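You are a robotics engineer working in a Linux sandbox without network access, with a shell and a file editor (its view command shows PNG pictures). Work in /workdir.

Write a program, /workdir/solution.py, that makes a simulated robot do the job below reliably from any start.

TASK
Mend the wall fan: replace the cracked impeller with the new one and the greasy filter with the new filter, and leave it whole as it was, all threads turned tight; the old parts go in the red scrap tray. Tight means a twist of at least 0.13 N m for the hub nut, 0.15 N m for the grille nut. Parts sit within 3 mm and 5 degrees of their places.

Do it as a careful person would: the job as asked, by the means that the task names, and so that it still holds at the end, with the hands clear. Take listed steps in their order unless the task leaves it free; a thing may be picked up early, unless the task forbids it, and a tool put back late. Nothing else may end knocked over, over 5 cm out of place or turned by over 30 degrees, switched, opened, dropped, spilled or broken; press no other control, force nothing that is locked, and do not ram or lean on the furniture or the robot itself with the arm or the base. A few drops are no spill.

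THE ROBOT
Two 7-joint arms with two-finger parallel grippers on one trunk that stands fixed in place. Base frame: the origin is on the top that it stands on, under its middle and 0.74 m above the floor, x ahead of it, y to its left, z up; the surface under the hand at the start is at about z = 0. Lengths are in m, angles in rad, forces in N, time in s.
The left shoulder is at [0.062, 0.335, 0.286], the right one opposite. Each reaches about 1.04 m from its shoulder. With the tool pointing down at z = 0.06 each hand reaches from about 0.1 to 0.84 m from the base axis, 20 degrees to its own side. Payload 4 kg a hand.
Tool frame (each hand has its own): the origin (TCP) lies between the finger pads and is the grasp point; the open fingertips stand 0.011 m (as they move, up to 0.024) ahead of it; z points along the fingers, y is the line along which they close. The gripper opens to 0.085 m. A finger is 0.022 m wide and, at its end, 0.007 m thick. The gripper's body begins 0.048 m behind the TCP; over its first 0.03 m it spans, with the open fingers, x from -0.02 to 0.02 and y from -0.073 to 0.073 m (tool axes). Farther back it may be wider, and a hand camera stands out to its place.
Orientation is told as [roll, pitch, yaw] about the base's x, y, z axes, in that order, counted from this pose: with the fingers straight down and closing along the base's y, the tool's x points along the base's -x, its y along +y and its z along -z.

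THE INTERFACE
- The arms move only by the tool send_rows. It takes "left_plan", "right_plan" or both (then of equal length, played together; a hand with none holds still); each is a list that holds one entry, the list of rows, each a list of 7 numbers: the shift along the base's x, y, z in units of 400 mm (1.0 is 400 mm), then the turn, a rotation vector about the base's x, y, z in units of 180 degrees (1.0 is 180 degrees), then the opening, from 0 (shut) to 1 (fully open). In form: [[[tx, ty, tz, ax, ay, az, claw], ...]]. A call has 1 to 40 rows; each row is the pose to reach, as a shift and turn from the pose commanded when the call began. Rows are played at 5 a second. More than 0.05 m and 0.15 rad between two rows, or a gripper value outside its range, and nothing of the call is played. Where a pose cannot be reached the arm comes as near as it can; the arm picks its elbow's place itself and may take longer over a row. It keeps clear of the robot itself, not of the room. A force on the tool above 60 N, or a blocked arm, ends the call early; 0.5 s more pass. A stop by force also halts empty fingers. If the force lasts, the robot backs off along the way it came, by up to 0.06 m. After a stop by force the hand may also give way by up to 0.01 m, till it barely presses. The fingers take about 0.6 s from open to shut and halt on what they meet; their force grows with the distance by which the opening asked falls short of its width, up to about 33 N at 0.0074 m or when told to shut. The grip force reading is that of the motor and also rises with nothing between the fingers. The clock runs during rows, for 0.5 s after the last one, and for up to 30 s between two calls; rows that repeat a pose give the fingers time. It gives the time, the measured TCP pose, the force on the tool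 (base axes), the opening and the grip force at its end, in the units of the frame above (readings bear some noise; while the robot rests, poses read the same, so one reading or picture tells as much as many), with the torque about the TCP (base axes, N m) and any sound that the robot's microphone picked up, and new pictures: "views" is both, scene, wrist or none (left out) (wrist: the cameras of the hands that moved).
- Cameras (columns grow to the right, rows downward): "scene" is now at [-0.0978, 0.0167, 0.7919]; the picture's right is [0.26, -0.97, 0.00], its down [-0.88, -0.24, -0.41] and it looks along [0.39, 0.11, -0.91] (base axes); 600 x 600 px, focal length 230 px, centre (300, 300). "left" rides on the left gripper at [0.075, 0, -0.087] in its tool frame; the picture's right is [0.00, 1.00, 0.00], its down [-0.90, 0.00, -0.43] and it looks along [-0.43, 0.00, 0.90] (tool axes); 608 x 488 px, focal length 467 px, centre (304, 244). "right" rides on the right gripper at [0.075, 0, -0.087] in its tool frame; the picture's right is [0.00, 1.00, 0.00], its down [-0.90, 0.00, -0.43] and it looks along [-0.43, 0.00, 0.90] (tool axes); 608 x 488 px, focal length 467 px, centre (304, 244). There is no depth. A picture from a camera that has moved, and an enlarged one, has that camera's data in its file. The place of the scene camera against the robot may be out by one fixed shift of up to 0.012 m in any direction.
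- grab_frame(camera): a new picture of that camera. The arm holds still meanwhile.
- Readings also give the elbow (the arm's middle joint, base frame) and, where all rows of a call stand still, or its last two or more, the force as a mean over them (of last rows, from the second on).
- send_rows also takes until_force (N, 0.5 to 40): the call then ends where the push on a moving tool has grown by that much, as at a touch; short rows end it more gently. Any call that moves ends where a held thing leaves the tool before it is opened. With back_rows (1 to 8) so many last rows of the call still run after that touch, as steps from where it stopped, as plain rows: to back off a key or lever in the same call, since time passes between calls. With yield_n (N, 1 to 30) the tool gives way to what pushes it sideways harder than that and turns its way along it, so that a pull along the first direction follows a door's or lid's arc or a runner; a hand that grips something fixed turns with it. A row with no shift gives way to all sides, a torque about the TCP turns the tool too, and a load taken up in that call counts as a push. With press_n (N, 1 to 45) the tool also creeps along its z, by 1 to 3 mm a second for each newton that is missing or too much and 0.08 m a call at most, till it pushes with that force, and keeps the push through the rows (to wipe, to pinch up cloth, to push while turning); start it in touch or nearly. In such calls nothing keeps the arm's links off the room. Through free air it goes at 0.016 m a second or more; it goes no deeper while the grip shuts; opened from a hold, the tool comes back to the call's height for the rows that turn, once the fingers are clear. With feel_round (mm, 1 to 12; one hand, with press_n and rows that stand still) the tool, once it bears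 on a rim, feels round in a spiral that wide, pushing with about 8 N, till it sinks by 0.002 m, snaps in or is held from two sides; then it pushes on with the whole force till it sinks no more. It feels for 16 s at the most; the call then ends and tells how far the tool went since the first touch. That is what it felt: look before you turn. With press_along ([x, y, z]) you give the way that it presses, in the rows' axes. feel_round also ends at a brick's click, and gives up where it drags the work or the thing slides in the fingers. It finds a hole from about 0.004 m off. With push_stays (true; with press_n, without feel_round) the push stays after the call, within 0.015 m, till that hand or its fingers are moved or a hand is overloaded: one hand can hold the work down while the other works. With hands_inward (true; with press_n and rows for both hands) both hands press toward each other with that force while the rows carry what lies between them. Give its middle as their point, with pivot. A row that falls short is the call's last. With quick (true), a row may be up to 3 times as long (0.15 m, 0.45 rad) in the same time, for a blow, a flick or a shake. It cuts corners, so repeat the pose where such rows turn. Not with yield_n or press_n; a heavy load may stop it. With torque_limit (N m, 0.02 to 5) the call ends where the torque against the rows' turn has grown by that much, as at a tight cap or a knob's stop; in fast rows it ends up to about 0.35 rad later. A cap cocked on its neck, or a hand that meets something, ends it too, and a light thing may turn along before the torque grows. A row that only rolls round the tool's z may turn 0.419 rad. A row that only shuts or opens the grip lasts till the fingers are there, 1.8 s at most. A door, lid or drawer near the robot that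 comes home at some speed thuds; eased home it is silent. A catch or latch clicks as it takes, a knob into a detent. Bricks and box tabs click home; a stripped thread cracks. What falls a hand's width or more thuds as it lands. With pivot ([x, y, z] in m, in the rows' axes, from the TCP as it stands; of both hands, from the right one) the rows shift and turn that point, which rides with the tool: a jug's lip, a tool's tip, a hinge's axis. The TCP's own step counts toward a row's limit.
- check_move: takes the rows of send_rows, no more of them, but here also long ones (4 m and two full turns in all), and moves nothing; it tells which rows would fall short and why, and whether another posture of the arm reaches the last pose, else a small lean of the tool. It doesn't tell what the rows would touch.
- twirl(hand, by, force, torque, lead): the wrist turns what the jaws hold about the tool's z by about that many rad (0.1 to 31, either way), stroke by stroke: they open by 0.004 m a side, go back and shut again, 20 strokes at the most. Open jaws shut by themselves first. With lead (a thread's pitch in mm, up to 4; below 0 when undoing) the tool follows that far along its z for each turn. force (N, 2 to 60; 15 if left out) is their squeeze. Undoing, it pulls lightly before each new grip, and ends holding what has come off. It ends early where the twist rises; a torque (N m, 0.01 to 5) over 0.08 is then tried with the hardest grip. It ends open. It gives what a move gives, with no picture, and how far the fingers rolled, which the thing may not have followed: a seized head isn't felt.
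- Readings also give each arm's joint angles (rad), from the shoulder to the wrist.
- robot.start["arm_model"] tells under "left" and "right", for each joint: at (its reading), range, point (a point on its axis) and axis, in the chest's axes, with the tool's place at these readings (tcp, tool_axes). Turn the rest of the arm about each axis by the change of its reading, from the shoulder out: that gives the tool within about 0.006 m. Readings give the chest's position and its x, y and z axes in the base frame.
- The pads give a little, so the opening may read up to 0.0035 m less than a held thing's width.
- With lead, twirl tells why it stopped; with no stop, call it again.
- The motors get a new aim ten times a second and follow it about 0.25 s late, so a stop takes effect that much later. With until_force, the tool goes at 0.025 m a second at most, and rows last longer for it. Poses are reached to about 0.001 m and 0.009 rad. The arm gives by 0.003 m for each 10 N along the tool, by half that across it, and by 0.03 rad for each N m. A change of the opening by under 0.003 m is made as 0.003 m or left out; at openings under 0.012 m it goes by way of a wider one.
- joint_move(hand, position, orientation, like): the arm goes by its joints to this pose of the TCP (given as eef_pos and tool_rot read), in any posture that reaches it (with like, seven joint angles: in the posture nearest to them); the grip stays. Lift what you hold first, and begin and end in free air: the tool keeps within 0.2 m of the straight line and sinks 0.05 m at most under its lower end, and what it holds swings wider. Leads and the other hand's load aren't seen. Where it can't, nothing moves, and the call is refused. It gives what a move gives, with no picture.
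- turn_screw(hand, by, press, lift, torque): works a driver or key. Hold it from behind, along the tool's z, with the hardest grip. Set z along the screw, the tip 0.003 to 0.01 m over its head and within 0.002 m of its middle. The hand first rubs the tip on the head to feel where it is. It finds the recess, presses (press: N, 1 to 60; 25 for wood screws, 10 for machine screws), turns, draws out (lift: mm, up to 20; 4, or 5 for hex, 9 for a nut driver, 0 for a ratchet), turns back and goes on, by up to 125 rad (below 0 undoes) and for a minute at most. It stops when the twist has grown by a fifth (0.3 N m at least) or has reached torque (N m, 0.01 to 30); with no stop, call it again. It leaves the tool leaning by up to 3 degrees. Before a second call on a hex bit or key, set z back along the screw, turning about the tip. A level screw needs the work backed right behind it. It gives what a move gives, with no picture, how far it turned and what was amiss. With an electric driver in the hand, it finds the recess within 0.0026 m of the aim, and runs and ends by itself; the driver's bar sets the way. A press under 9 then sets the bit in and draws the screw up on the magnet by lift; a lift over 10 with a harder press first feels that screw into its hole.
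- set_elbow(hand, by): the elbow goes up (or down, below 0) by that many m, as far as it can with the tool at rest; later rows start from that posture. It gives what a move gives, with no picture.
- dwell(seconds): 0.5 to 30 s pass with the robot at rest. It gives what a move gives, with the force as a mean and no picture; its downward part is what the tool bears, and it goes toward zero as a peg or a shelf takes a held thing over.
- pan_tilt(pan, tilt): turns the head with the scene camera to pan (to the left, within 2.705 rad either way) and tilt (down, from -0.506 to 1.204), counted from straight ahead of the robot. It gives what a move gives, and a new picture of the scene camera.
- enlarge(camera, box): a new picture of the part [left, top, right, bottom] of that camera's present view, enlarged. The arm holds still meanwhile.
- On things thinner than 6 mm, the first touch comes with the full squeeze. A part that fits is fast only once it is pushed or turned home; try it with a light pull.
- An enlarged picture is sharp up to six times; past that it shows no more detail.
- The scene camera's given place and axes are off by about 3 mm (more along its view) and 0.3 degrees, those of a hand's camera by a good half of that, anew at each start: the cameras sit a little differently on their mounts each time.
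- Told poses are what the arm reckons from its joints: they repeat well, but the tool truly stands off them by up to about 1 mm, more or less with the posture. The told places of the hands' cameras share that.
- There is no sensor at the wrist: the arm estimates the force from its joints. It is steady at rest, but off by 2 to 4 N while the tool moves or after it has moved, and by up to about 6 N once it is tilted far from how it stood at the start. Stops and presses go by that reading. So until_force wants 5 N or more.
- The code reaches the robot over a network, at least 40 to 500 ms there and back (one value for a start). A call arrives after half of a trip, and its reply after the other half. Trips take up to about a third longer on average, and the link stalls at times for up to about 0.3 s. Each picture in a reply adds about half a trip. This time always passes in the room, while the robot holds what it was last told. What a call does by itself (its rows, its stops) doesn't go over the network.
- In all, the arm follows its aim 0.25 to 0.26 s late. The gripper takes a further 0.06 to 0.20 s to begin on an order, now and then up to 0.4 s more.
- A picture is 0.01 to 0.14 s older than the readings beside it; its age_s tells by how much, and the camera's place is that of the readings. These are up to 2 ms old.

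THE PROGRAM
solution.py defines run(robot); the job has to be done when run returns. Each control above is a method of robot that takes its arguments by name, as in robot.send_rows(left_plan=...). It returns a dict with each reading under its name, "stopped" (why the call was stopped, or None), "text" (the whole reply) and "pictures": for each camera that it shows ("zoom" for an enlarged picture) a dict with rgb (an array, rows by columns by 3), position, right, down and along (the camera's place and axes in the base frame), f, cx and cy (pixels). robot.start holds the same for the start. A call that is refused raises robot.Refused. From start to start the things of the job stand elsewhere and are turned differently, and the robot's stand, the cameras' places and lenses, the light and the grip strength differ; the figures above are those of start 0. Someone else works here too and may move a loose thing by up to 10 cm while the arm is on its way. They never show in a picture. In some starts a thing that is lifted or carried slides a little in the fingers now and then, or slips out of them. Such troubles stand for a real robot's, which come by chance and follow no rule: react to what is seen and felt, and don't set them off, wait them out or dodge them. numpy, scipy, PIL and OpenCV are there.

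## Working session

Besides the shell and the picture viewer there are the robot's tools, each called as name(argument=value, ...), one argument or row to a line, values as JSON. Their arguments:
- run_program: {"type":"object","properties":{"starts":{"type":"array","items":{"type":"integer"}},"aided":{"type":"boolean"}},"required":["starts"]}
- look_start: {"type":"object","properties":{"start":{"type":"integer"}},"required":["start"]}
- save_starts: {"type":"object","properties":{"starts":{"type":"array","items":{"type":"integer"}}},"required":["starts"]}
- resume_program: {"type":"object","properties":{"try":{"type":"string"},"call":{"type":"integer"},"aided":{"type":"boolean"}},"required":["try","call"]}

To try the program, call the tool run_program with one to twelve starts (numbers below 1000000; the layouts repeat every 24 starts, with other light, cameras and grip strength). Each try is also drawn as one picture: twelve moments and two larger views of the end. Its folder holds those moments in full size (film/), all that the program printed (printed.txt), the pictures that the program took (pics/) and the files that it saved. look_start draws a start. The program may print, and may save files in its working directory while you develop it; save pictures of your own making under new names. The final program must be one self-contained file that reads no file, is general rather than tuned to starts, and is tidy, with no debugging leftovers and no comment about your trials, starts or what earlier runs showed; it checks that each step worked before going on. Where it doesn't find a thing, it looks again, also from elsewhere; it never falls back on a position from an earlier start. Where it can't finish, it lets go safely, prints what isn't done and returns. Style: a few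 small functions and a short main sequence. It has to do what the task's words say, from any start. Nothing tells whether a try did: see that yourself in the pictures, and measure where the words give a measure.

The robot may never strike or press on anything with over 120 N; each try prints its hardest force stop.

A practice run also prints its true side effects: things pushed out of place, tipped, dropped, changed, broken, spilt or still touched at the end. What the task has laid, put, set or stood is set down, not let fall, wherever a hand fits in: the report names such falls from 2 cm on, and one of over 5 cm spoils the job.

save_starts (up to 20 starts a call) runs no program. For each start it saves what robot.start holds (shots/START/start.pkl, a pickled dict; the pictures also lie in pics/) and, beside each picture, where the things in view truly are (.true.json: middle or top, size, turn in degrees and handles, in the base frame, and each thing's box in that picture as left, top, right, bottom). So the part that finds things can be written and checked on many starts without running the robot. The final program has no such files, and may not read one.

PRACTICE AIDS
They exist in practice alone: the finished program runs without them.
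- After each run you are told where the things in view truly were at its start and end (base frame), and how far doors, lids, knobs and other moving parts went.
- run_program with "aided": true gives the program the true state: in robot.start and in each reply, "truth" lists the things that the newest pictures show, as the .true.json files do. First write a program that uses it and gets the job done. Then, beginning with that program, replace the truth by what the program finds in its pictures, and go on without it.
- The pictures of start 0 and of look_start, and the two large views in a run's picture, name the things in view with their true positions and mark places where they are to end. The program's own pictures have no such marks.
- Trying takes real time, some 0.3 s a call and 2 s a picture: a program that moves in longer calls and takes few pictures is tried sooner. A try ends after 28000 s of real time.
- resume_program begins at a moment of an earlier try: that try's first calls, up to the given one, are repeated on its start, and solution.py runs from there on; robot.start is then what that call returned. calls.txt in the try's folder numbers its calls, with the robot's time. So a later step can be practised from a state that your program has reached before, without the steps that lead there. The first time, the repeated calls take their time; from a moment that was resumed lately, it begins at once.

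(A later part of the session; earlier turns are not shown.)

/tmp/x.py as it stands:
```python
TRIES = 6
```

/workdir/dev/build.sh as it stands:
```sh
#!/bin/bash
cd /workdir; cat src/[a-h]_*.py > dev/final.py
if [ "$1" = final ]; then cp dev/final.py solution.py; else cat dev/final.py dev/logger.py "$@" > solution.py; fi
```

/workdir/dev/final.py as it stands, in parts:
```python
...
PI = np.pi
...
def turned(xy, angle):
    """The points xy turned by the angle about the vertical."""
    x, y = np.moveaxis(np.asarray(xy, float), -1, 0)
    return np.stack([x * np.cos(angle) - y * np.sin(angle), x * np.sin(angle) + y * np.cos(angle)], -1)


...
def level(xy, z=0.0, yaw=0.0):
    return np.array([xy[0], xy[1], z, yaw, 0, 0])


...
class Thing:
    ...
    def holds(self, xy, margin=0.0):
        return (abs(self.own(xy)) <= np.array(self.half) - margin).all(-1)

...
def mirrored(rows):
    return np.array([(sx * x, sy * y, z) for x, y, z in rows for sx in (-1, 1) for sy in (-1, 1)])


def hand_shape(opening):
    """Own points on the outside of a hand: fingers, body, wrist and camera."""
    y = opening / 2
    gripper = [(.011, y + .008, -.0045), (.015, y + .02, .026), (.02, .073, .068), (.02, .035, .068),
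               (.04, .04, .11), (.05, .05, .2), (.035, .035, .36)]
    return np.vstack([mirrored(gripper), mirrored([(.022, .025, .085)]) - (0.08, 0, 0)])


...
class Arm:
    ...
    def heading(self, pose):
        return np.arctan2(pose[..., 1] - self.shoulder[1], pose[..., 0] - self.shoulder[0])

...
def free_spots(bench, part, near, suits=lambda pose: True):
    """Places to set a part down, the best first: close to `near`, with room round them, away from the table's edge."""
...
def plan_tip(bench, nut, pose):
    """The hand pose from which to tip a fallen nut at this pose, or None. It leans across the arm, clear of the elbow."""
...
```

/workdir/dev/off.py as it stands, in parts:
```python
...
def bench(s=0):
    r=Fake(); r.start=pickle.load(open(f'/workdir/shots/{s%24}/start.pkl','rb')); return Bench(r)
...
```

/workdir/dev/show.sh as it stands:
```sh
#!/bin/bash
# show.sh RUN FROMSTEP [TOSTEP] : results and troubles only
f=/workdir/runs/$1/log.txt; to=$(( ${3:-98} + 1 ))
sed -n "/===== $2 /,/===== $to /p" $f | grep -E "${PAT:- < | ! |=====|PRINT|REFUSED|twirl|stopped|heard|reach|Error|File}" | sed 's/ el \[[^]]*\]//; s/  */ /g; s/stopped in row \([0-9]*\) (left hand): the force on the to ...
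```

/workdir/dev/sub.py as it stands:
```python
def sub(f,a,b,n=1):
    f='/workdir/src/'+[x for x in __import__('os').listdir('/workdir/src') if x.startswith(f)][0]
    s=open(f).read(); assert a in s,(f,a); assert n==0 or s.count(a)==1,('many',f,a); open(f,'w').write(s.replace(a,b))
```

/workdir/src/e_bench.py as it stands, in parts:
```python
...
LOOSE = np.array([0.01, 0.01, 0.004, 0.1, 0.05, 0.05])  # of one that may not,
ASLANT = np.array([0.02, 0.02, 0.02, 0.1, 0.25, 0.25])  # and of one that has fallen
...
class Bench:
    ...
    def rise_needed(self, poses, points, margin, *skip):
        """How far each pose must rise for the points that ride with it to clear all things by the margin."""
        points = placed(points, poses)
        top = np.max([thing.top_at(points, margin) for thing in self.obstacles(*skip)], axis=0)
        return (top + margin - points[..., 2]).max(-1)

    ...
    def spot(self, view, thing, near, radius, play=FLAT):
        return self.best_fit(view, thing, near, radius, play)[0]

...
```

```bash
cd /workdir && PAT=" < (spot_f|lower|meas)| ! (tip|set_up)|=====|PRINT|REFUSED|stopped|> tip|> pick|> set_d" W=170 dev/show.sh 052_start13 13 | awk -F'[][]' '$2+0>620 && $2+0<700' ; echo; PAT=" < (spot|lower|meas)| ! (tip|set_up)|=====|PRINT|REFUSED|stopped|> tip|> pick|> set_d" W=170 dev/show.sh 052_start12 13 | awk -F'[][]' '$2+0>400 && $2+0<690'
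```

```text
[ 628 1685.3] < spot_fallen grille nut lie 1 r0.120 [0.73, 0.43, 0.38, 0.23, 0.0, 0.0] (441.0 652.4 3.1 | 5.498) ERR (3.0 -2.6 -2.9) yaw 90.0 tilt 90
[ 628 1685.3] ! tip_over Trouble('the grille nut does not lie as it did')
[ 628 1685.3] ! set_upright Trouble('the grille nut does not lie as it did')
[ 628 1685.3] PRINT Trouble: the grille nut does not lie as it did
[ 635 1695.5] > pick grille nut 
[ 637 1704.5] < spot_fallen grille nut lie 1 r0.120 [1.0, 0.35, 0.31, 0.31, 0.16, 0.15] (441.4 653.8 3.5 | 5.492) ERR (3.4 -1.2 -2.5) yaw 89.7 tilt 90
[ 640 1714.8] < lower goal (441.4 653.8 10.0 | -2.361) height -0.4
[ 643 1716.2] < measure_hold grille nut [0.0, 0.0, 0.0] (441.7 653.4 3.4 | 5.492 0.000 -0.000) ERR (0.7 0.4 -1.6) yaw 88.7 tilt 90 off (-0.0 -0.0 -6.6)
[ 644 1717.6] > set_down 
[ 646 1720.6] < measure_hold grille nut [0.0, 0.0, 0.0] (439.7 655.8 14.7 | 5.501 0.000 -0.000) ERR (0.7 0.8 -2.3) yaw 88.2 tilt 90 off (-0.0 -0.0 -6.6)
[ 648 1723.7] . send_ left_=10 until=7 (439.0 655.4 29.9 | -2.353 -0.005 0.004) f [0.8, -1.2, -0.6] tz 0.11 w 0.016 touch 8
[ 648 1723.7] < lower goal (439.6 655.6 6.6 | -2.352 -0.005 0.004) height 3.3
[ 651 1726.3] < spot_fallen grille nut lie 1 r0.120 [1.0, 0.36, 0.34, 0.31, 0.23, 0.16] (439.5 652.4 2.7 | 5.492) ERR (2.5 -1.6 -3.3) yaw 89.7 tilt 90
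[ 651 1726.3] > pick grille nut 
[ 653 1734.5] < spot_fallen grille nut lie 1 r0.120 [0.95, 0.38, 0.35, 0.33, 0.08, 0.0] (439.6 652.3 3.4 | 5.494) ERR (2.6 -1.7 -2.6) yaw 89.8 tilt 90
[ 656 1744.8] < lower goal (439.6 652.3 9.9 | -2.360) height -0.6
[ 659 1746.2] < measure_hold grille nut [0.0, 0.0, 0.0] (439.4 651.9 3.2 | 5.493) ERR (0.4 -0.1 -2.8) yaw 89.7 tilt 90 off (-0.0 0.0 -6.5)
[ 660 1747.5] > set_down 
[ 662 1750.5] < measure_hold grille nut [0.0, 0.0] (440.1 656.2 15.9 | 5.501) ERR (1.1 -0.8 -2.1) yaw 89.2 tilt 90 off (-0.0 0.0 -6.5)
[ 664 1753.6] . send_ left_=10 until=7 (439.9 656.1 29.6 | -2.344 -0.002 -0.005) f [-0.1, -1.4, 0.4] tz 0.05 w 0.016 touch 8
[ 664 1753.6] < lower goal (439.6 655.6 6.5 | -2.352 -0.002 -0.005) height 3.1
[ 667 1756.4] < spot_fallen grille nut lie 1 r0.120 [0.98, 0.4, 0.39, 0.35, 0.19, 0.17] (443.4 657.0 2.9 | 5.501) ERR (2.4 -2.0 -3.1) yaw 89.2 tilt 90
[ 667 1756.4] > tip_over grille nut
[ 675 1767.2] < spot_fallen grille nut lie 1 r0.120 [0.67, 0.53, 0.52, 0.46, 0.0, 0.0] (444.2 655.6 3.1 | 5.508) ERR (3.2 -3.4 -2.9) yaw 89.6 tilt 90
[ 675 1767.2] ! tip_over Trouble('the grille nut does not lie as it did')
[ 675 1767.2] ! set_upright Trouble('the grille nut does not lie as it did')
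[ 675 1767.2] PRINT Trouble: the grille nut does not lie as it did
[ 682 1777.4] > pick grille nut 
[ 684 1786.8] < spot_fallen grille nut lie 1 r0.120 [1.0, 0.39, 0.33, 0.3, 0.16, 0.15] (443.9 656.8 3.2 | 5.499) ERR (2.9 -2.2 -2.8) yaw 89.1 tilt 90
[ 687 1797.8] < lower goal (443.9 656.8 9.7 | -2.355) height -0.5
[ 690 1799.2] < measure_hold grille nut [0.0, 0.0, 0.0] (444.3 657.1 2.8 | 5.501) ERR (1.3 0.1 -2.2) yaw 88.2 tilt 90 off (-0.0 0.0 -6.5)
[ 691 1800.6] > set_down 
[ 693 1803.4] < measure_hold grille nut [0.0, 0.0, 0.0] (439.0 656.4 15.5 | 5.501 0.000 0.002) ERR (1.0 0.4 -2.5) yaw 88.2 tilt 90 off (-0.0 0.0 -6.5)
[ 695 1806.7] . send_ left_=10 until=7 (440.2 655.5 29.2 | -2.344 -0.002 -0.005) f [0.9, 0.0, -1.4] tz 0.19 w 0.016 touch 8
[ 695 1806.7] < lower goal (439.6 655.6 6.5 | -2.352 0.000 -0.005) height 2.7
[ 698 1809.3] < spot_fallen grille nut lie 1 r0.120 [1.0, 0.38, 0.34, 0.32, 0.17, 0.13] (441.7 653.7 2.9 | 5.508) ERR (2.7 -2.3 -3.1) yaw 89.6 tilt 90
[ 698 1809.3] > pick grille nut 

[ 404 1228.4] < spot_fallen grille nut lie 2 r0.120 [1.0, 0.75, 0.75, 0.6, 0.33, 0.33] (277.6 119.1 1.1 | 0.373)
[ 404 1228.4] > pick grille nut 
[ 407 1237.2] < spot_fallen grille nut lie 2 r0.120 [0.98, 0.71, 0.71, 0.42, 0.0, 0.0] (278.2 119.2 2.6 | 0.373)
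[ 410 1246.2] < lower goal (278.2 119.2 9.1 | -3.614) height -0.2
[ 411 1246.2] < spot grille nut z0.003 r0.005 [0.81] (278.4 118.8 2.2 | 0.373)
[ 413 1247.5] < measure_hold grille nut [0.79, 0.76, 0.76] (278.9 119.9 2.7 | 0.373) ERR (-0.1 -0.1 2.7) yaw -0.0 tilt 180 off (-0.0 0.0 -6.5)
[ 414 1248.9] > set_down 
[ 416 1252.7] < measure_hold grille nut [0.76, 0.76, 0.76] (282.8 -65.7 14.4 | 0.088 -0.002 -0.001) ERR (-0.3 0.3 2.4) yaw -0.0 tilt 180 off (-0.0 0.0 -6.5)
[ 418 1255.8] . send_ left_=10 until=7 (284.0 -65.8 29.1 | 2.386 0.000 -0.003) f [1.0, 0.2, -3.0] tz 0.15 w 0.0269 touch 8
[ 418 1255.8] < lower goal (283.2 -65.7 6.5 | -3.897 -0.002 -0.002) height 2.6
[ 421 1258.5] < spot_fallen grille nut lie 2 r0.120 [1.0, 0.71, 0.71, 0.46, 0.0, 0.0] (284.7 -66.7 3.3 | 0.090)
[ 421 1258.5] > tip_over grille nut
[ 430 1272.1] < spot_fallen grille nut lie 2 r0.120 [0.96, 0.81, 0.81, 0.45, 0.0, 0.0] (283.5 -65.6 3.4 | 0.090)
[ 433 1280.2] < lower goal (283.5 -65.6 13.8 | -5.067 1.050 0.000) height 0.3
[ 434 1280.2] < spot grille nut z0.003 r0.005 [0.77] (283.8 -65.2 2.9 | 0.090)
[ 436 1281.5] < measure_hold grille nut [0.75, 0.74] (283.5 -66.3 0.3 | 0.090 0.000 -0.000) ERR (-0.5 -0.3 0.3) yaw -0.0 tilt 180 off (11.9 -0.0 -6.9)
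[ 439 1288.1] . send_ left_=8 until=7 (280.1 -75.6 30.5 | 1.225 -0.522 -0.002) f [0.7, -0.8, -2.6] tz 0.34 w 0.0269 touch 8
[ 439 1288.1] < lower goal (283.5 -66.3 11.4 | -5.056 -0.521 0.000) height 1.8
[ 445 1296.0] < spot_fallen grille nut lie 1 r0.120 [0.98, 0.38, 0.32, 0.19, 0.0, 0.0] (289.7 -60.6 1.2 | -5.074) ERR (0.7 2.4 -4.8) yaw 89.3 tilt 90
[ 445 1296.0] > pick grille nut 
[ 447 1305.8] < spot_fallen grille nut lie 1 r0.120 [0.98, 0.37, 0.35, 0.35, 0.0, 0.0] (290.1 -60.0 1.7 | -5.056) ERR (1.1 3.0 -4.3) yaw 90.3 tilt 90
[ 450 1316.7] < lower goal (290.1 -60.0 8.2 | -3.485) height -0.2
[ 451 1316.7] < spot grille nut z0.002 r0.005 [0.63] (286.7 -59.1 0.8 | -5.050) ERR (-2.3 3.9 -5.2) yaw 90.7 tilt 90
[ 454 1322.7] < spot_fallen grille nut lie 1 r0.120 [0.98, 0.42, 0.33, 0.33, 0.0, 0.0] (289.9 -60.1 2.0 | -5.054) ERR (0.9 2.9 -4.0) yaw 90.4 tilt 90
[ 457 1333.3] < lower goal (289.9 -60.1 8.5 | -3.483) height -0.8
[ 458 1333.3] < spot grille nut z0.002 r0.005 [0.86] (290.4 -60.2 0.8 | -5.045) ERR (1.4 2.8 -5.2) yaw 91.0 tilt 90
[ 460 1334.7] < measure_hold grille nut [0.0, 0.0] (290.4 -60.5 1.4 | -5.062) ERR (0.4 0.5 -4.6) yaw 90.0 tilt 90 off (0.0 0.0 -6.5)
[ 461 1336.0] > set_down 
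[ 463 1340.7] < measure_hold grille nut [0.0, 0.0, 0.0] (122.7 -125.5 14.9 | -5.491 0.003 -0.003) ERR (0.7 0.5 -4.1) yaw 90.4 tilt 90 off (0.0 0.0 -6.5)
[ 465 1343.8] . send_ left_=10 until=7 (123.0 -125.6 28.0 | 2.356 0.002 -0.010) f [2.1, 0.1, -4.3] tz 0.33 w 0.016 touch 8
[ 465 1343.8] < lower goal (123.2 -125.7 6.5 | -3.922 0.004 -0.003) height 1.5
[ 468 1346.6] < spot_fallen grille nut lie 1 r0.120 [1.0, 0.35, 0.29, 0.24, 0.0, 0.0] (120.9 -119.3 1.8 | -5.495) ERR (1.9 2.7 -4.2) yaw 90.2 tilt 90
[ 468 1346.6] > tip_over grille nut
[ 477 1359.4] < spot_fallen grille nut lie 1 r0.120 [0.88, 0.37, 0.36, 0.33, 0.0, 0.0] (120.6 -119.3 2.3 | -5.507) ERR (1.6 2.7 -3.7) yaw 89.5 tilt 90
[ 480 1367.6] < lower goal (120.6 -119.3 13.8 | -5.507 1.050 0.000) height -0.5
[ 481 1367.6] < spot grille nut z0.002 r0.005 [0.87] (120.6 -119.3 2.1 | -5.505) ERR (1.6 2.7 -3.9) yaw 89.6 tilt 90
[ 483 1368.9] < measure_hold grille nut [0.4, 0.51, 0.52] (120.5 -119.3 -0.2 | -5.512) ERR (1.5 2.7 -5.2) yaw 89.2 tilt 90 off (11.9 0.0 -6.9)
[ 486 1375.9] ! tip_over Trouble('the arm fell short of a pose')
[ 486 1375.9] ! set_upright Trouble('the arm fell short of a pose')
[ 486 1375.9] PRINT Trouble: the arm fell short of a pose
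[ 487 1377.1] > set_down 
[ 489 1380.1] < measure_hold grille nut [0.56, 0.99, 0.99] (182.3 55.0 14.9 | -4.961 0.001 0.002) ERR (-0.6 1.0 -0.1) yaw 0.0 tilt 0 off (-5.0 0.6 -10.2)
[ 491 1383.4] . send_ left_=10 until=7 (181.2 43.4 28.4 | 1.332 -0.527 -0.007) f [3.1, -1.9, -2.0] tz 0.49 w 0.0269 touch 9
[ 491 1383.4] < lower goal (183.6 53.4 11.4 | -4.958 -0.521 0.000) height -0.3
[ 494 1386.0] < spot_fallen grille nut lie 0 r0.120 [0.85, 0.85, 0.6, 0.6, 0.0, 0.0] (182.8 51.9 0.6 | -4.955) ERR (-1.2 -0.1 0.6) yaw -0.0 tilt 0
[ 494 1386.0] > pick grille nut 
[ 496 1389.0] < spot_fallen grille nut lie 0 r0.120 [0.98, 0.98, 0.68, 0.28, 0.0, 0.0] (183.1 51.1 2.4 | -4.955) ERR (-0.9 -0.9 2.4) yaw -0.0 tilt 0
[ 499 1396.3] < lower goal (183.1 51.1 8.9 | -4.642) height 0.1
[ 500 1396.3] < spot grille nut z0.002 r0.005 [0.9] (183.4 51.4 1.3 | -4.955) ERR (-0.6 -0.6 1.3) yaw -0.0 tilt 0
[ 502 1397.6] < measure_hold grille nut [0.81, 0.81] (183.3 53.0 -0.6 | -4.955) ERR (-0.7 1.0 -0.6) yaw -0.0 tilt 0 off (2.2 0.2 -9.9)
[ 509 1410.8] < measure_hold grille nut [1.0, 1.0, 1.0] (296.0 253.2 139.7 | -1.552 0.001 0.002) ERR (-1.1 -0.8 -1.3) yaw -0.0 tilt 0 off (2.6 -0.6 -10.1)
[ 511 1415.4] . send_ left_=13 until=7 (295.8 257.2 134.1 | -1.232 -0.002 -0.005) f [0.4, -2.4, -2.9] tz 0.15 w 0.0269 touch 13
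[ 511 1415.4] < lower goal (295.7 257.2 115.2 | -1.233 -0.002 -0.007) height -1.1
[ 533 1569.7] . twirl by=3.6 lead=1.0 force=15 torqu=0.22 (295.2 254.4 126.3 | -1.880 -0.002 0.002) f [1.3, -0.7, -4.1] tz 0.07 w 0.0405 fingers rolled: 0.733 | strokes: 
[ 535 1585.0] . twirl by=2 lead=1.0 force=15 torqu=0.22 (295.5 254.6 126.0 | -1.681 -0.002 0.000) f [1.2, -1.7, -3.0] tz 0.15 w 0.0405 fingers rolled: 0.017 | strokes: 2 
[ 538 1588.4] < spot grille nut z0.099 r0.008 [0.93] (295.2 254.5 98.7 | 1.042) ERR (-0.8 0.5 -0.3) yaw 0.0 tilt 0
[ 538 1588.4] ===== 14 put_on grille nut
[ 538 1588.4] > pick grille nut 
[ 543 1599.2] < lower goal (403.4 535.1 7.4 | -1.652) height 0.2
[ 544 1599.2] < spot grille nut z0.001 r0.005 [1.0] (403.1 535.3 0.3 | 0.579) ERR (-0.9 -0.7 0.3) yaw -0.0 tilt 0
[ 546 1600.3] < measure_hold grille nut [1.0, 1.0, 1.0] (403.1 535.6 0.7 | 0.579 0.000 -0.000) ERR (-0.9 -0.4 0.7) yaw -0.0 tilt 0 off (-0.1 -0.4 -6.8)
[ 549 1604.7] PRINT Trouble: forced slip
[ 555 1611.0] < spot_fallen grille nut lie 2 r0.120 [1.0, 0.94, 0.92, 0.62, 0.51, 0.47] (437.0 505.3 2.0 | 0.944) ERR (-1.0 -0.7 2.0) yaw 0.0 tilt 180
[ 555 1611.0] > pick grille nut 
[ 557 1617.5] < spot_fallen grille nut lie 2 r0.120 [0.88, 0.75, 0.75, 0.43, 0.38, 0.3] (436.4 505.4 1.7 | 0.944) ERR (-1.6 -0.6 1.7) yaw 0.0 tilt 180
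[ 560 1627.4] < lower goal (436.4 505.4 8.2 | -1.113) height -0.1
[ 561 1627.4] < spot grille nut z0.002 r0.005 [0.6] (436.7 505.3 1.5 | 0.944) ERR (-1.3 -0.7 1.5) yaw 0.0 tilt 180
[ 563 1628.7] < measure_hold grille nut [0.69, 0.72] (436.5 505.3 1.8 | 0.944 0.000 -0.000) ERR (-0.5 0.3 1.8) yaw 0.0 tilt 180 off (0.0 0.0 -6.5)
[ 564 1630.2] > set_down 
[ 567 1635.3] < measure_hold grille nut [0.79, 0.76, 0.76] (523.4 675.2 15.4 | -0.132 -0.001 0.003) ERR (-0.6 0.2 1.4) yaw 0.0 tilt 180 off (0.0 0.0 -6.5)
[ 569 1638.6] . send_ left_=10 until=7 (522.7 674.0 28.4 | -2.190 0.005 0.000) f [1.3, -0.7, -3.6] tz 0.29 w 0.0265 touch 9
[ 569 1638.6] < lower goal (523.2 674.3 6.5 | -2.192 0.002 0.000) height 1.9
[ 572 1641.5] < spot_fallen grille nut lie 2 r0.120 [0.9, 0.73, 0.73, 0.53, 0.17, 0.0] (522.9 673.7 2.2 | -0.133)
[ 572 1641.5] > tip_over grille nut
[ 582 1658.5] < spot_fallen grille nut lie 2 r0.120 [0.96, 0.77, 0.77, 0.44, 0.42, 0.34] (521.9 673.1 3.2 | -0.133)
[ 582 1658.5] ! tip_over Trouble('the grille nut does not lie as it did')
[ 582 1658.5] ! set_upright Trouble('the grille nut does not lie as it did')
[ 582 1658.5] PRINT Trouble: the grille nut does not lie as it did
[ 588 1665.1] > pick grille nut 
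[ 592 1673.8] < spot_fallen grille nut lie 2 r0.120 [0.94, 0.75, 0.75, 0.46, 0.28, 0.24] (523.0 673.5 2.5 | -0.133)
[ 595 1683.8] < lower goal (523.0 673.5 9.0 | -2.514) height 0.3
[ 596 1683.8] < spot grille nut z0.002 r0.005 [0.83] (522.8 673.9 2.2 | -0.133)
[ 598 1684.9] < measure_hold grille nut [0.82, 0.79, 0.82] (523.1 673.6 3.3 | -0.133 0.000 -0.000) ERR (-0.9 -0.4 3.3) yaw 0.0 tilt 180 off (-0.0 0.0 -6.5)
[ 599 1686.2] > set_down 
[ 602 1694.6] < measure_hold grille nut [0.76, 0.76] (202.6 34.6 15.8 | -1.906 -0.003 -0.003) ERR (-0.4 0.6 3.8) yaw 0.0 tilt 180 off (-0.0 -0.0 -6.5)
[ 604 1697.5] . send_ left_=10 until=7 (203.3 33.9 29.8 | 2.005 -0.002 -0.002) f [2.4, -3.0, -3.2] tz 0.28 w 0.0269 touch 7
[ 604 1697.5] < lower goal (203.2 34.3 6.5 | -4.284 -0.004 0.000) height 3.3
[ 607 1700.1] < spot_fallen grille nut lie 2 r0.120 [0.92, 0.77, 0.73, 0.42, 0.0, 0.0] (203.0 32.9 2.2 | -1.896) ERR (0.0 -1.1 2.2) yaw 0.0 tilt 180
[ 607 1700.1] > tip_over grille nut
[ 616 1713.1] < spot_fallen grille nut lie 2 r0.120 [0.9, 0.81, 0.81, 0.49, 0.0, 0.0] (202.9 33.8 3.2 | -1.896) ERR (-0.1 -0.2 3.2) yaw 0.0 tilt 180
[ 619 1721.2] . send_ left_=22 until=7 (208.4 47.8 35.2 | 1.112 1.056 -0.031) f [-1.9, -0.4, -4.5] tz -0.01 w 0.0405 the left wrist leant on something, up to 73 N | harde
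[ 619 1721.2] < lower goal (202.9 33.8 13.8 | -5.136 1.050 0.000) height 11.6
[ 628 1729.1] < spot_fallen grille nut lie 2 r0.120 [1.0, 0.75, 0.75, 0.49, 0.0, 0.0] (203.0 33.8 3.6 | -1.896) ERR (-0.0 -0.2 3.6) yaw 0.0 tilt 180
[ 631 1737.2] . send_ left_=22 until=7 (205.8 48.0 37.4 | 1.105 1.066 -0.026) f [-3.1, 0.6, -3.4] tz 0.14 w 0.0405 the left wrist leant on something, up to 67 N | hardest
[ 631 1737.2] < lower goal (203.0 33.8 13.8 | -5.136 1.050 0.000) height 13.9
[ 640 1744.8] < spot_fallen grille nut lie 2 r0.120 [0.94, 0.83, 0.81, 0.5, 0.0, 0.0] (202.9 33.9 3.3 | -1.896) ERR (-0.1 -0.1 3.3) yaw 0.0 tilt 180
[ 643 1753.0] . send_ left_=23 until=7 (207.0 47.7 34.2 | 1.112 1.054 -0.024) f [-1.7, -0.1, -3.0] tz -0.03 w 0.0405 the left wrist leant on something, up to 66 N | harde
[ 643 1753.0] < lower goal (202.9 33.9 13.8 | -5.135 1.050 0.000) height 10.5
[ 652 1760.6] < spot_fallen grille nut lie 2 r0.120 [1.0, 0.75, 0.75, 0.56, 0.0, 0.0] (203.0 33.7 3.4 | -1.896) ERR (0.0 -0.3 3.4) yaw 0.0 tilt 180
[ 655 1768.8] . send_ left_=22 until=7 (208.4 46.9 34.5 | 1.098 1.054 -0.037) f [-1.8, -0.5, -1.9] tz -0.01 w 0.0405 the left wrist leant on something, up to 71 N | harde
[ 655 1768.8] < lower goal (203.0 33.7 13.8 | -5.135 1.050 0.000) height 10.8
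[ 664 1777.0] < spot_fallen grille nut lie 2 r0.120 [0.92, 0.79, 0.79, 0.51, 0.0, 0.0] (202.9 33.8 3.0 | -1.896) ERR (-0.1 -0.2 3.0) yaw 0.0 tilt 180
[ 667 1785.1] . send_ left_=22 until=7 (208.0 48.2 34.9 | 1.108 1.054 -0.033) f [-1.5, 0.4, -3.4] tz 0.1 w 0.0405 the left wrist leant on something, up to 69 N | hardest 
[ 667 1785.1] < lower goal (202.9 33.8 13.8 | -5.136 1.050 0.000) height 11.2
[ 676 1792.9] < spot_fallen grille nut lie 2 r0.120 [0.98, 0.75, 0.75, 0.51, 0.0, 0.0] (202.9 33.6 3.6 | -1.896) ERR (-0.1 -0.4 3.6) yaw 0.0 tilt 180
[ 679 1801.1] . send_ left_=22 until=7 (206.0 47.2 33.9 | 1.105 1.054 -0.040) f [-2.0, 0.0, -2.8] tz 0.0 w 0.0405 the left wrist leant on something, up to 67 N | hardest 
[ 679 1801.1] < lower goal (202.9 33.6 13.8 | -5.136 1.050 0.000) height 10.2
[ 680 1802.0] ! tip_over Trouble('the fingers did not get round the grille nut')
[ 680 1802.0] ! set_upright Trouble('the fingers did not get round the grille nut')
[ 680 1802.0] PRINT Trouble: the fingers did not get round the grille nut
[ 687 1808.7] > tip_over grille nut
```

```bash
cd /workdir && PAT=" < (spot|lower|meas)| ! (tip|set_up)|=====|PRINT|REFUSED|stopped|leant|> tip|> pick|> set_d" W=230 dev/show.sh 052_start2 5 | awk -F'[][]' '$2+0>140 && $2+0<250'; cat dev/off.py | head -60
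```

```text
[ 143 542.0] < spot_fallen grille lie 0 r0.120 [0.44, 0.34, 0.33, 0.29, 0.29, 0.28] None
[ 145 549.6] < spot_fallen grille lie 0 r0.250 [0.37, 0.35, 0.33, 0.31, 0.31, 0.3] None
[ 150 565.4] < spot_fallen grille lie 0 r0.250 [0.41, 0.36, 0.34, 0.33, 0.32, 0.32] None
[ 152 576.0] < spot_fallen grille lie 0 r0.250 [0.83, 0.83, 0.83, 0.5, 0.43, 0.4] (393.6 566.3 44.4 | 2.087 0.008 0.549) ERR (-0.3 -2.0 -0.3) yaw -0.4 tilt 32
[ 152 576.0] > pick grille 
[ 156 590.9] < spot_fallen grille lie 0 r0.120 [0.58, 0.57, 0.53, 0.45, 0.39, 0.39] None
[ 158 599.1] < spot_fallen grille lie 0 r0.250 [0.38, 0.36, 0.36, 0.35, 0.33, 0.33] None
[ 163 615.7] < spot_fallen grille lie 0 r0.250 [0.39, 0.38, 0.33, 0.31, 0.31, 0.3] None
[ 165 626.6] < spot_fallen grille lie 0 r0.250 [0.81, 0.8, 0.8, 0.79, 0.46, 0.39] (393.3 566.6 44.5 | 2.086 0.005 0.553) ERR (-0.5 -1.7 -0.2) yaw -0.5 tilt 32
[ 169 641.3] < spot_fallen grille lie 0 r0.120 [0.7, 0.61, 0.58, 0.54, 0.44, 0.4] (452.7 601.4 16.6 | 2.090 0.014 0.721) ERR (60.9 34.4 -29.9) yaw -0.2 tilt 32
[ 171 649.7] < spot_fallen grille lie 0 r0.120 [0.43, 0.39, 0.39, 0.39, 0.35, 0.35] None
[ 173 658.7] < spot_fallen grille lie 0 r0.250 [0.51, 0.43, 0.43, 0.43, 0.43, 0.43] None
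[ 178 675.1] < spot_fallen grille lie 0 r0.250 [0.93, 0.56, 0.47, 0.44, 0.43, 0.41] (393.0 567.1 44.4 | 2.090 0.004 0.548) ERR (-0.9 -1.2 -0.3) yaw -0.3 tilt 32
[ 180 687.1] < spot_fallen grille lie 0 r0.120 [0.62, 0.54, 0.4, 0.36, 0.34, 0.31] None
[ 185 702.5] < spot_fallen grille lie 0 r0.250 [0.39, 0.35, 0.34, 0.34, 0.34, 0.33] None
[ 190 719.4] < spot_fallen grille lie 0 r0.250 [0.42, 0.33, 0.32, 0.32, 0.32, 0.31] None
[ 192 731.5] < spot_fallen grille lie 0 r0.250 [0.8, 0.8, 0.8, 0.8, 0.43, 0.4] (393.6 566.7 44.4 | 2.086 0.006 0.550) ERR (-0.2 -1.5 -0.3) yaw -0.5 tilt 32
[ 196 747.7] < spot_fallen grille lie 0 r0.120 [0.59, 0.51, 0.41, 0.38, 0.37, 0.36] None
[ 198 756.6] < spot_fallen grille lie 0 r0.250 [0.38, 0.37, 0.36, 0.34, 0.34, 0.33] None
[ 203 773.7] < spot_fallen grille lie 0 r0.250 [0.39, 0.35, 0.33, 0.33, 0.32, 0.3] None
[ 205 785.6] < spot_fallen grille lie 0 r0.250 [0.81, 0.81, 0.81, 0.81, 0.41, 0.38] (393.4 566.6 44.4 | 2.087 0.005 0.552) ERR (-0.4 -1.7 -0.3) yaw -0.4 tilt 32
[ 209 801.5] < spot_fallen grille lie 0 r0.120 [0.69, 0.6, 0.53, 0.45, 0.4, 0.37] None
[ 211 810.1] < spot_fallen grille lie 0 r0.250 [0.4, 0.36, 0.34, 0.34, 0.34, 0.34] None
[ 216 827.4] < spot_fallen grille lie 0 r0.250 [0.38, 0.35, 0.33, 0.32, 0.31, 0.31] None
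[ 218 838.6] < spot_fallen grille lie 0 r0.250 [0.78, 0.78, 0.78, 0.78, 0.44, 0.4] (393.4 566.6 44.6 | 2.087 0.006 0.551) ERR (-0.5 -1.7 -0.0) yaw -0.4 tilt 32
[ 218 838.6] PRINT Trouble: the fingers did not get round the grille
[ 220 849.2] > pick grille 
[ 224 856.7] < spot_fallen grille lie 0 r0.120 [0.7, 0.61, 0.52, 0.45, 0.37, 0.36] (452.6 601.3 16.8 | 2.091 0.012 0.722) ERR (60.9 34.4 -29.7) yaw -0.2 tilt 32
[ 226 865.1] < spot_fallen grille lie 0 r0.120 [0.39, 0.32, 0.32, 0.31, 0.3, 0.29] None
[ 228 873.8] < spot_fallen grille lie 0 r0.250 [0.51, 0.45, 0.44, 0.43, 0.43, 0.43] None
[ 234 891.8] < spot_fallen grille lie 0 r0.250 [0.92, 0.46, 0.44, 0.43, 0.4, 0.38] (393.1 566.7 44.4 | 2.089 0.004 0.548) ERR (-0.8 -1.6 -0.2) yaw -0.3 tilt 32
[ 236 902.6] < spot_fallen grille lie 0 r0.120 [0.61, 0.51, 0.38, 0.36, 0.33, 0.32] None
[ 241 917.8] < spot_fallen grille lie 0 r0.250 [0.39, 0.35, 0.35, 0.34, 0.34, 0.33] None
[ 246 934.6] < spot_fallen grille lie 0 r0.250 [0.39, 0.33, 0.32, 0.32, 0.31, 0.3] None
[ 248 946.0] < spot_fallen grille lie 0 r0.250 [0.8, 0.8, 0.8, 0.79, 0.43, 0.39] (393.2 566.4 44.4 | 2.086 0.008 0.554) ERR (-0.6 -1.9 -0.3) yaw -0.5 tilt 32
import sys,pickle,json,time,glob,os
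exec(open('/workdir/dev/final.py').read())
np.set_printoptions(precision=4,suppress=True,linewidth=200)
def load(f):
    j=json.load(open(f[:-4]+'.json')); j=j.get('camera',j) if isinstance(j.get('camera'),dict) else j
    return {**j,'rgb':cv2.imread(f)[...,::-1].copy()}
def draw(im,view,outline,pose,k=1,col=(0,255,0),off=(0,0)):
    for p in view.project(placed(seen_points(outline,pose,view),pose)): cv2.circle(im,tuple(np.round(((p+0.5-off)*k-0.5)*16).astype(int)),16,col,-1,cv2.LINE_AA,4)
def crop(view,pic,c,half,k):
    x,y=np.round(view.project(np.array(c))).astype(int); im=cv2.copyMakeBorder(pic['rgb'],600,600,600,600,0)[y+600-half:y+600+half,x+600-half:x+600+half]
    return cv2.resize(np.uint8(255*(im/255.)**0.6),None,fx=k,fy=k,interpolation=cv2.INTER_CUBIC),np.array([x-half,y-half])
def save(ims,n=4):
    while len(ims)%n: ims.append(ims[0]*0)
    cv2.imwrite('/tmp/a.png',np.vstack([np.hstack(ims[i:i+n]) for i in range(0,len(ims),n)])[...,::-1])
class Fake: pass
def bench(s=0):
    r=Fake(); r.start=pickle.load(open(f'/workdir/shots/{s%24}/start.pkl','rb')); return Bench(r)
def frames(run):
    out=[]; f=open(f'/workdir/runs/{run}/frames.pkl','rb'); pics={}
    for j in sorted(glob.glob(f'/workdir/runs/{run}/pics/*.json')):
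        if not os.path.basename(j).startswith('000'): pics.setdefault(tuple(json.load(open(j))['position']),[]).append(j[:-5]+'.png')
    while True:
        try: r=pickle.load(f)
        except EOFError: return {r['n']:r for r in out}
        c=pics.get(tuple(r['position'][0]),[None]); r['file']=c.pop(0) if len(c)>1 else c[0]; r['run']=run; out.append(r)
def view_of(r):
    pic=load(r['file']); v=View(pic,r['mount'] if r['cam']==['left'] else np.zeros(6))
    if r['cam']==['left']:
        for shape in finger_shapes(r['width']): v.hide(placed(shape,r['pose']))
    return pic,v
NAMES={'fan':'fan housing','grille':'fan grille','scrap tray':'red scrap tray'}
def true_poses(r,th):
    half={'fan':0.055,'grille':0.018,'scrap tray':0.0125,'leaflet':0.1325}.get(th.name,th.height/2)
    return [level(t['centre'],t['centre'][2]-half,np.radians(t['yaw']+90*(th.name=='leaflet'))) for t in r['truth'] or [] if t['name']==NAMES.get(th.name,th.name) and 'centre' in t]
def overlay(r,th,pose,outline=None):
    pic,v=view_of(r); im=np.uint8(255*(pic['rgb']/255.)**0.7); im[v.clear==0]//=2; o=th.outline if outline is None else outline
    m=match(v,o,pose,3); px=v.project(placed(m[0],pose)); d=abs(((px-m[1])*m[2]).sum(1))
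    for p,s,dd,c in zip(px,m[3],d,m[4]):
        cv2.circle(im,tuple(np.round(p*16).astype(int)),24,(90,90,255) if not c else (255,0,0) if s==0 else (255,0,255) if dd>max(1.2,0.0006/v.pixel_size(pose[:3])) else (0,255,0) if s>0.7 else (255,255,0),-1,cv2.LINE_AA,4)
    return im
def thawed(run,k):
    src=open('/workdir/dev/logger.py').read(); exec(src[src.index('def thaw'):src.index('_print = print')],globals())
    b=bench(int(run.split('start')[1])); thaw(b,pickle.load(open(f'/workdir/runs/{run}/state{k}.pkl','rb'))[1]); return b
def restore(b,r):
    for t,(n,p,f) in zip(b.things,r['things']): t.pose,t.fitted=p,f
    b.set_fitted(b.grille,b.grille.fitted)
```

View /workdir/runs/052_start2/film.png

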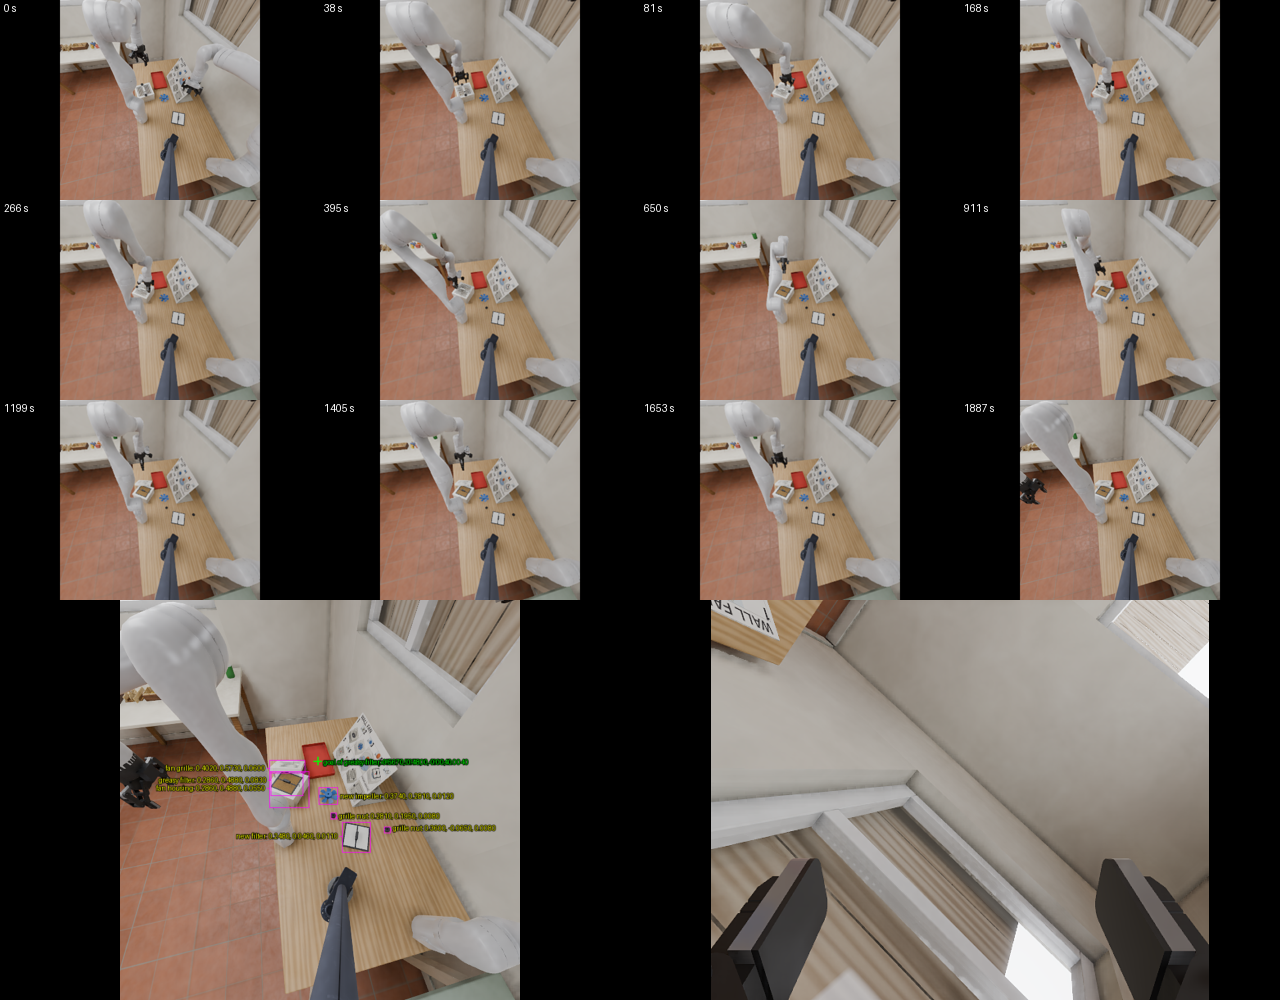

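```bash
cd /workdir && cat dev/resume.py && python3 - <<'EOF'
import sys; sys.path.insert(0,'dev')
from sub import sub
sub('d',"""    gripper = [(.011, y + .008, -.0045), (.015, y + .02, .026), (.02, .073, .068), (.02, .035, .068),
               (.04, .04, .11), (.05, .05, .2), (.035, .035, .36)]
""","""    gripper = [(.011, y + .008, -.0045), (.015, y + .02, .026), (.02, .073, .068), (.02, .035, .068), (.04, .04, .11), (.05, .05, .2)]
""")
sub('d',"fingers, body, wrist and camera","fingers, body and camera")
sub('f','''    arm, heading = bench.arm, bench.arm.heading(pose)
    for turn in (-1.7''','''    arm, heading = bench.arm, bench.arm.heading(pose)
    shape = np.vstack([hand_shape(0.05), mirrored(product([0.07], [0, 0.07], [0.27, 0.33, 0.39]))])     # with the wrist
    for turn in (-1.7''')
sub('f',"bench.rise_needed(hands, hand_shape(0.05), 0.015, nut)","bench.rise_needed(hands, shape, 0.012, nut)")
sub('g','''    def spots():
        return free_spots(bench, nut, nut.pose, lambda spot: plan_tip(bench, nut, spot) is not None)
''','''    def suits(spot):
        return all(plan_tip(bench, nut, spot + level(turned([0.015, 0], k * PI / 2), 0, 0.15 * (-1) ** k)) is not None for k in range(4))

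    def spots():
        return free_spots(bench, nut, nut.pose, suits)
''')
sub('g','''            astray = part.lie and bench.fan.holds(part.pose)
            pose = part.pose if astray else bench.spot(''','''            pose = part.pose if part.lie else bench.spot(''')
sub('e','''            tries += [(0, level(near, z, near[3]), radius, ASLANT, 0.008) for z in np.arange(0.01, 0.12, 0.02)]
''','''            tries += [(0, level(near, z, near[3]), radius, ASLANT, 0.008) for z in np.arange(0.01, 0.12, 0.02)]
            tries += [(0, part.pose, 0.01, LOOSE)] if part.pose[4:].any() else []
''')
EOF
grep -n "spot_fallen" -A18 src/e_bench.py | sed -n 22,50p
```

```text
"""resume.py RUN STEP [LAST]: build solution.py that goes on from that step; prints the call number."""
import sys,pickle,base64,zlib,os,subprocess
run,step=sys.argv[1],int(sys.argv[2]); last=int(sys.argv[3]) if len(sys.argv)>3 else 99
n,d=pickle.load(open(f'/workdir/runs/{run}/state{step}.pkl','rb'))
s=pickle.load(open(f"/workdir/shots/{int(run.split('start')[1])%24}/start.pkl",'rb')); s.pop('pictures'); s.pop('text')
open('/tmp/res.py','w').write(f"STATE={base64.b64encode(zlib.compress(pickle.dumps(d)))!r}\nFIRST={step}\nLAST={last}\nCALL0={n}\nSTART={s!r}\n")
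subprocess.run(['/workdir/dev/build.sh','/tmp/res.py',*sys.argv[4:]]); print('call',n)
151-        _, pose, lie = max(found, key=lambda one: one[0], default=(0, None, 1))
152-        if pose is None and part.lies:
153-            pose = self.spot_patch(view, part)      # its true lie is told once it is on the table
154-        part.set_lie(was if pose is None else lie)
155-        return pose
156-
```

```bash
cd /workdir && echo "FIRST=5; LAST=5" > /tmp/x.py && python3 dev/resume.py 052_start2 6 6 /tmp/x.py; ls runs/052_start2 | head -30; grep -n "=====" runs/052_start2/log.txt
```

```text
call 491
calls.txt
film
film.png
frames.pkl
log.txt
pics
printed.txt
solution.py
state0.pkl
state1.pkl
state2.pkl
state3.pkl
state4.pkl
state5.pkl
state6.pkl
1:[   0    0.0] ===== 0 survey
24:[  13   34.1] ===== 1 make_room
54:[  30   59.6] ===== 2 calibrate
72:[  38   74.1] ===== 3 take_off grille nut
129:[  79  285.0] ===== 4 take_off grille nut
190:[ 124  510.6] ===== 5 take_off grille
916:[ 491 1867.8] ===== 6 stand_aside
```

resume_program(
  try="052_start2",
  call=491,
  aided=true,
)

```text
start 2: the program ran to its end; ended at 1911 s after 21 calls; force stops 0; side effects: none; picture: runs/053_start2/film.png
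truly, at the start (base frame, m): fan housing middle [0.287, 0.478, 0.055], turned -126.0 degrees; new impeller middle [0.374, 0.281, 0.012], turned -76.0 degrees; new filter middle [0.248, 0.046, 0.011], turned -160.0 degrees; fan grille middle [0.287, 0.478, 0.097], turned -126.0 degrees; grille nut middle [0.331, 0.538, 0.107], turned -126.0 degrees; grille nut middle [0.244, 0.418, 0.107], turned -126.0 degrees; greasy filter middle [0.287, 0.478, 0.083], turned -126.0 degrees; red scrap tray top [0.566, 0.481, 0.004], turned -135.0 degrees; leaflet middle [0.6, 0.217, 0.133], turned -135.0 degrees; red scrap tray middle [0.566, 0.481, 0.013], turned -135.0 degrees
truly, at the end (base frame, m): fan housing middle [0.286, 0.488, 0.055], turned -82.0 degrees; new impeller middle [0.374, 0.281, 0.012], turned -76.0 degrees; new filter middle [0.248, 0.046, 0.011], turned -160.0 degrees; fan grille middle [0.461, 0.676, 0.018], turned -136.0 degrees; grille nut middle [0.36, -0.065, 0.008], turned -156.0 degrees; grille nut middle [0.281, 0.195, 0.008], turned -92.0 degrees; greasy filter middle [0.286, 0.488, 0.083], turned -82.0 degrees; red scrap tray top [0.567, 0.48, 0.004], turned -135.0 degrees; red scrap tray middle [0.567, 0.48, 0.013], turned -135.0 degrees
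[512 1910s step 16] The fan is mended.
```

```bash
cd /workdir && PAT=" < (spot|lower|meas)| ! |=====|PRINT|REFUSED|stopped|leant|> tip|> pick|> set_d" W=200 dev/show.sh 053_start2 5 | head -30; git status 2>/dev/null | head -3; grep -n "def plan_tip" -A12 src/f_plan.py; grep -n "def set_upright" -A18 src/g_handle.py
```

```text
[ 491 1868.0] ===== 5 take_off grille
[ 493 1870.3] > pick grille 
[ 497 1878.0] < spot_fallen grille lie 0 r0.120 [0.85, 0.56, 0.54, 0.45, 0.39, 0.34] (393.6 567.0 44.9 | 2.090 0.005 0.547) ERR (-0.3 -1.3 0.2) yaw -0.3 tilt 32
[ 500 1890.9] < lower goal (405.3 573.8 67.1 | -1.052 -0.005 -0.547) height -0.2
[ 501 1890.9] < spot grille z0.045 r0.005 [0.89] (393.6 567.3 44.6 | 2.090 0.005 0.547) ERR (-0.3 -0.9 -0.0) yaw -0.3 tilt 32
[ 503 1892.7] < measure_hold grille [0.87, 0.87] (392.4 566.6 44.9 | 2.089 0.004 0.546) ERR (-0.6 -0.7 0.2) yaw -0.3 tilt 31 off (-0.9 -0.3 -26.1)
[ 504 1894.3] > set_down 
[ 507 1898.8] < measure_hold grille [0.9, 0.9] (459.2 674.9 135.7 | 0.784 -0.005 -0.002) ERR (0.1 -0.1 0.7) yaw -0.1 tilt 0 off (0.2 -0.3 -25.7)
[ 509 1907.4] . send_ left_=34 until=7 (461.4 674.9 46.0 | -2.368 -0.004 -0.007) f [-0.1, -2.7, 1.0] tz -0.25 w 0.018 touch 33
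[ 509 1907.4] < lower goal (459.9 675.1 25.7 | -2.366 -0.003 -0.011) height 0.3
[ 512 1910.3] < spot_fallen grille lie 0 r0.120 [0.98, 0.96, 0.49, 0.45, 0.4, 0.39] (461.2 675.0 0.4 | 0.775) ERR (0.2 -1.0 0.4) yaw 0.4 tilt 0
[ 512 1910.3] PRINT The fan is mended.
99:def plan_tip(bench, nut, pose):
100-    """The hand pose from which to tip a fallen nut at this pose, or None. It leans across the arm, clear of the elbow."""
101-    arm, heading = bench.arm, bench.arm.heading(pose)
102-    shape = np.vstack([hand_shape(0.05), mirrored(product([0.07], [0, 0.07], [0.27, 0.33, 0.39]))])     # with the wrist
103-    for turn in (-1.7, -4.6, -2.3, -4.0) if nut.radius else [(pose[3] - heading) % (2 * PI) - 2 * PI]:
104-        hands = tipping(nut, level(pose, 0, heading + turn))
105-        if 0.7 < abs(turn + PI) < 2.2 and pose[2] < 0.008 and arm.reaches(np.vstack([hands, hands + UP * HOVER])).all():
106-            if (bench.rise_needed(hands, shape, 0.012, nut) < 0).all():
107-                return hands[0]
108-    return None
109-
110-
111-def route(bench, goal, points):
189:def set_upright(bench, nut):
190-    """If a nut has fallen over, tip it back, at a place where there is room for that."""
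191-    def suits(spot):
192-        return all(plan_tip(bench, nut, spot + level(turned([0.015, 0], k * PI / 2), 0, 0.15 * (-1) ** k)) is not None for k in range(4))
193-
194-    def spots():
195-        return free_spots(bench, nut, nut.pose, suits)
196-    for _ in range(6):
197-        if not nut.lie:
198-            return
199-        if plan_tip(bench, nut, nut.pose) is not None:
200-            tip_over(bench, nut)
201-        else:
202-            pick(bench, nut, spots)
203-            set_down(bench, spots())
204-    raise Trouble(f'the {nut.name} does not stand up')
205-
206-
207-def let_go(bench):
```

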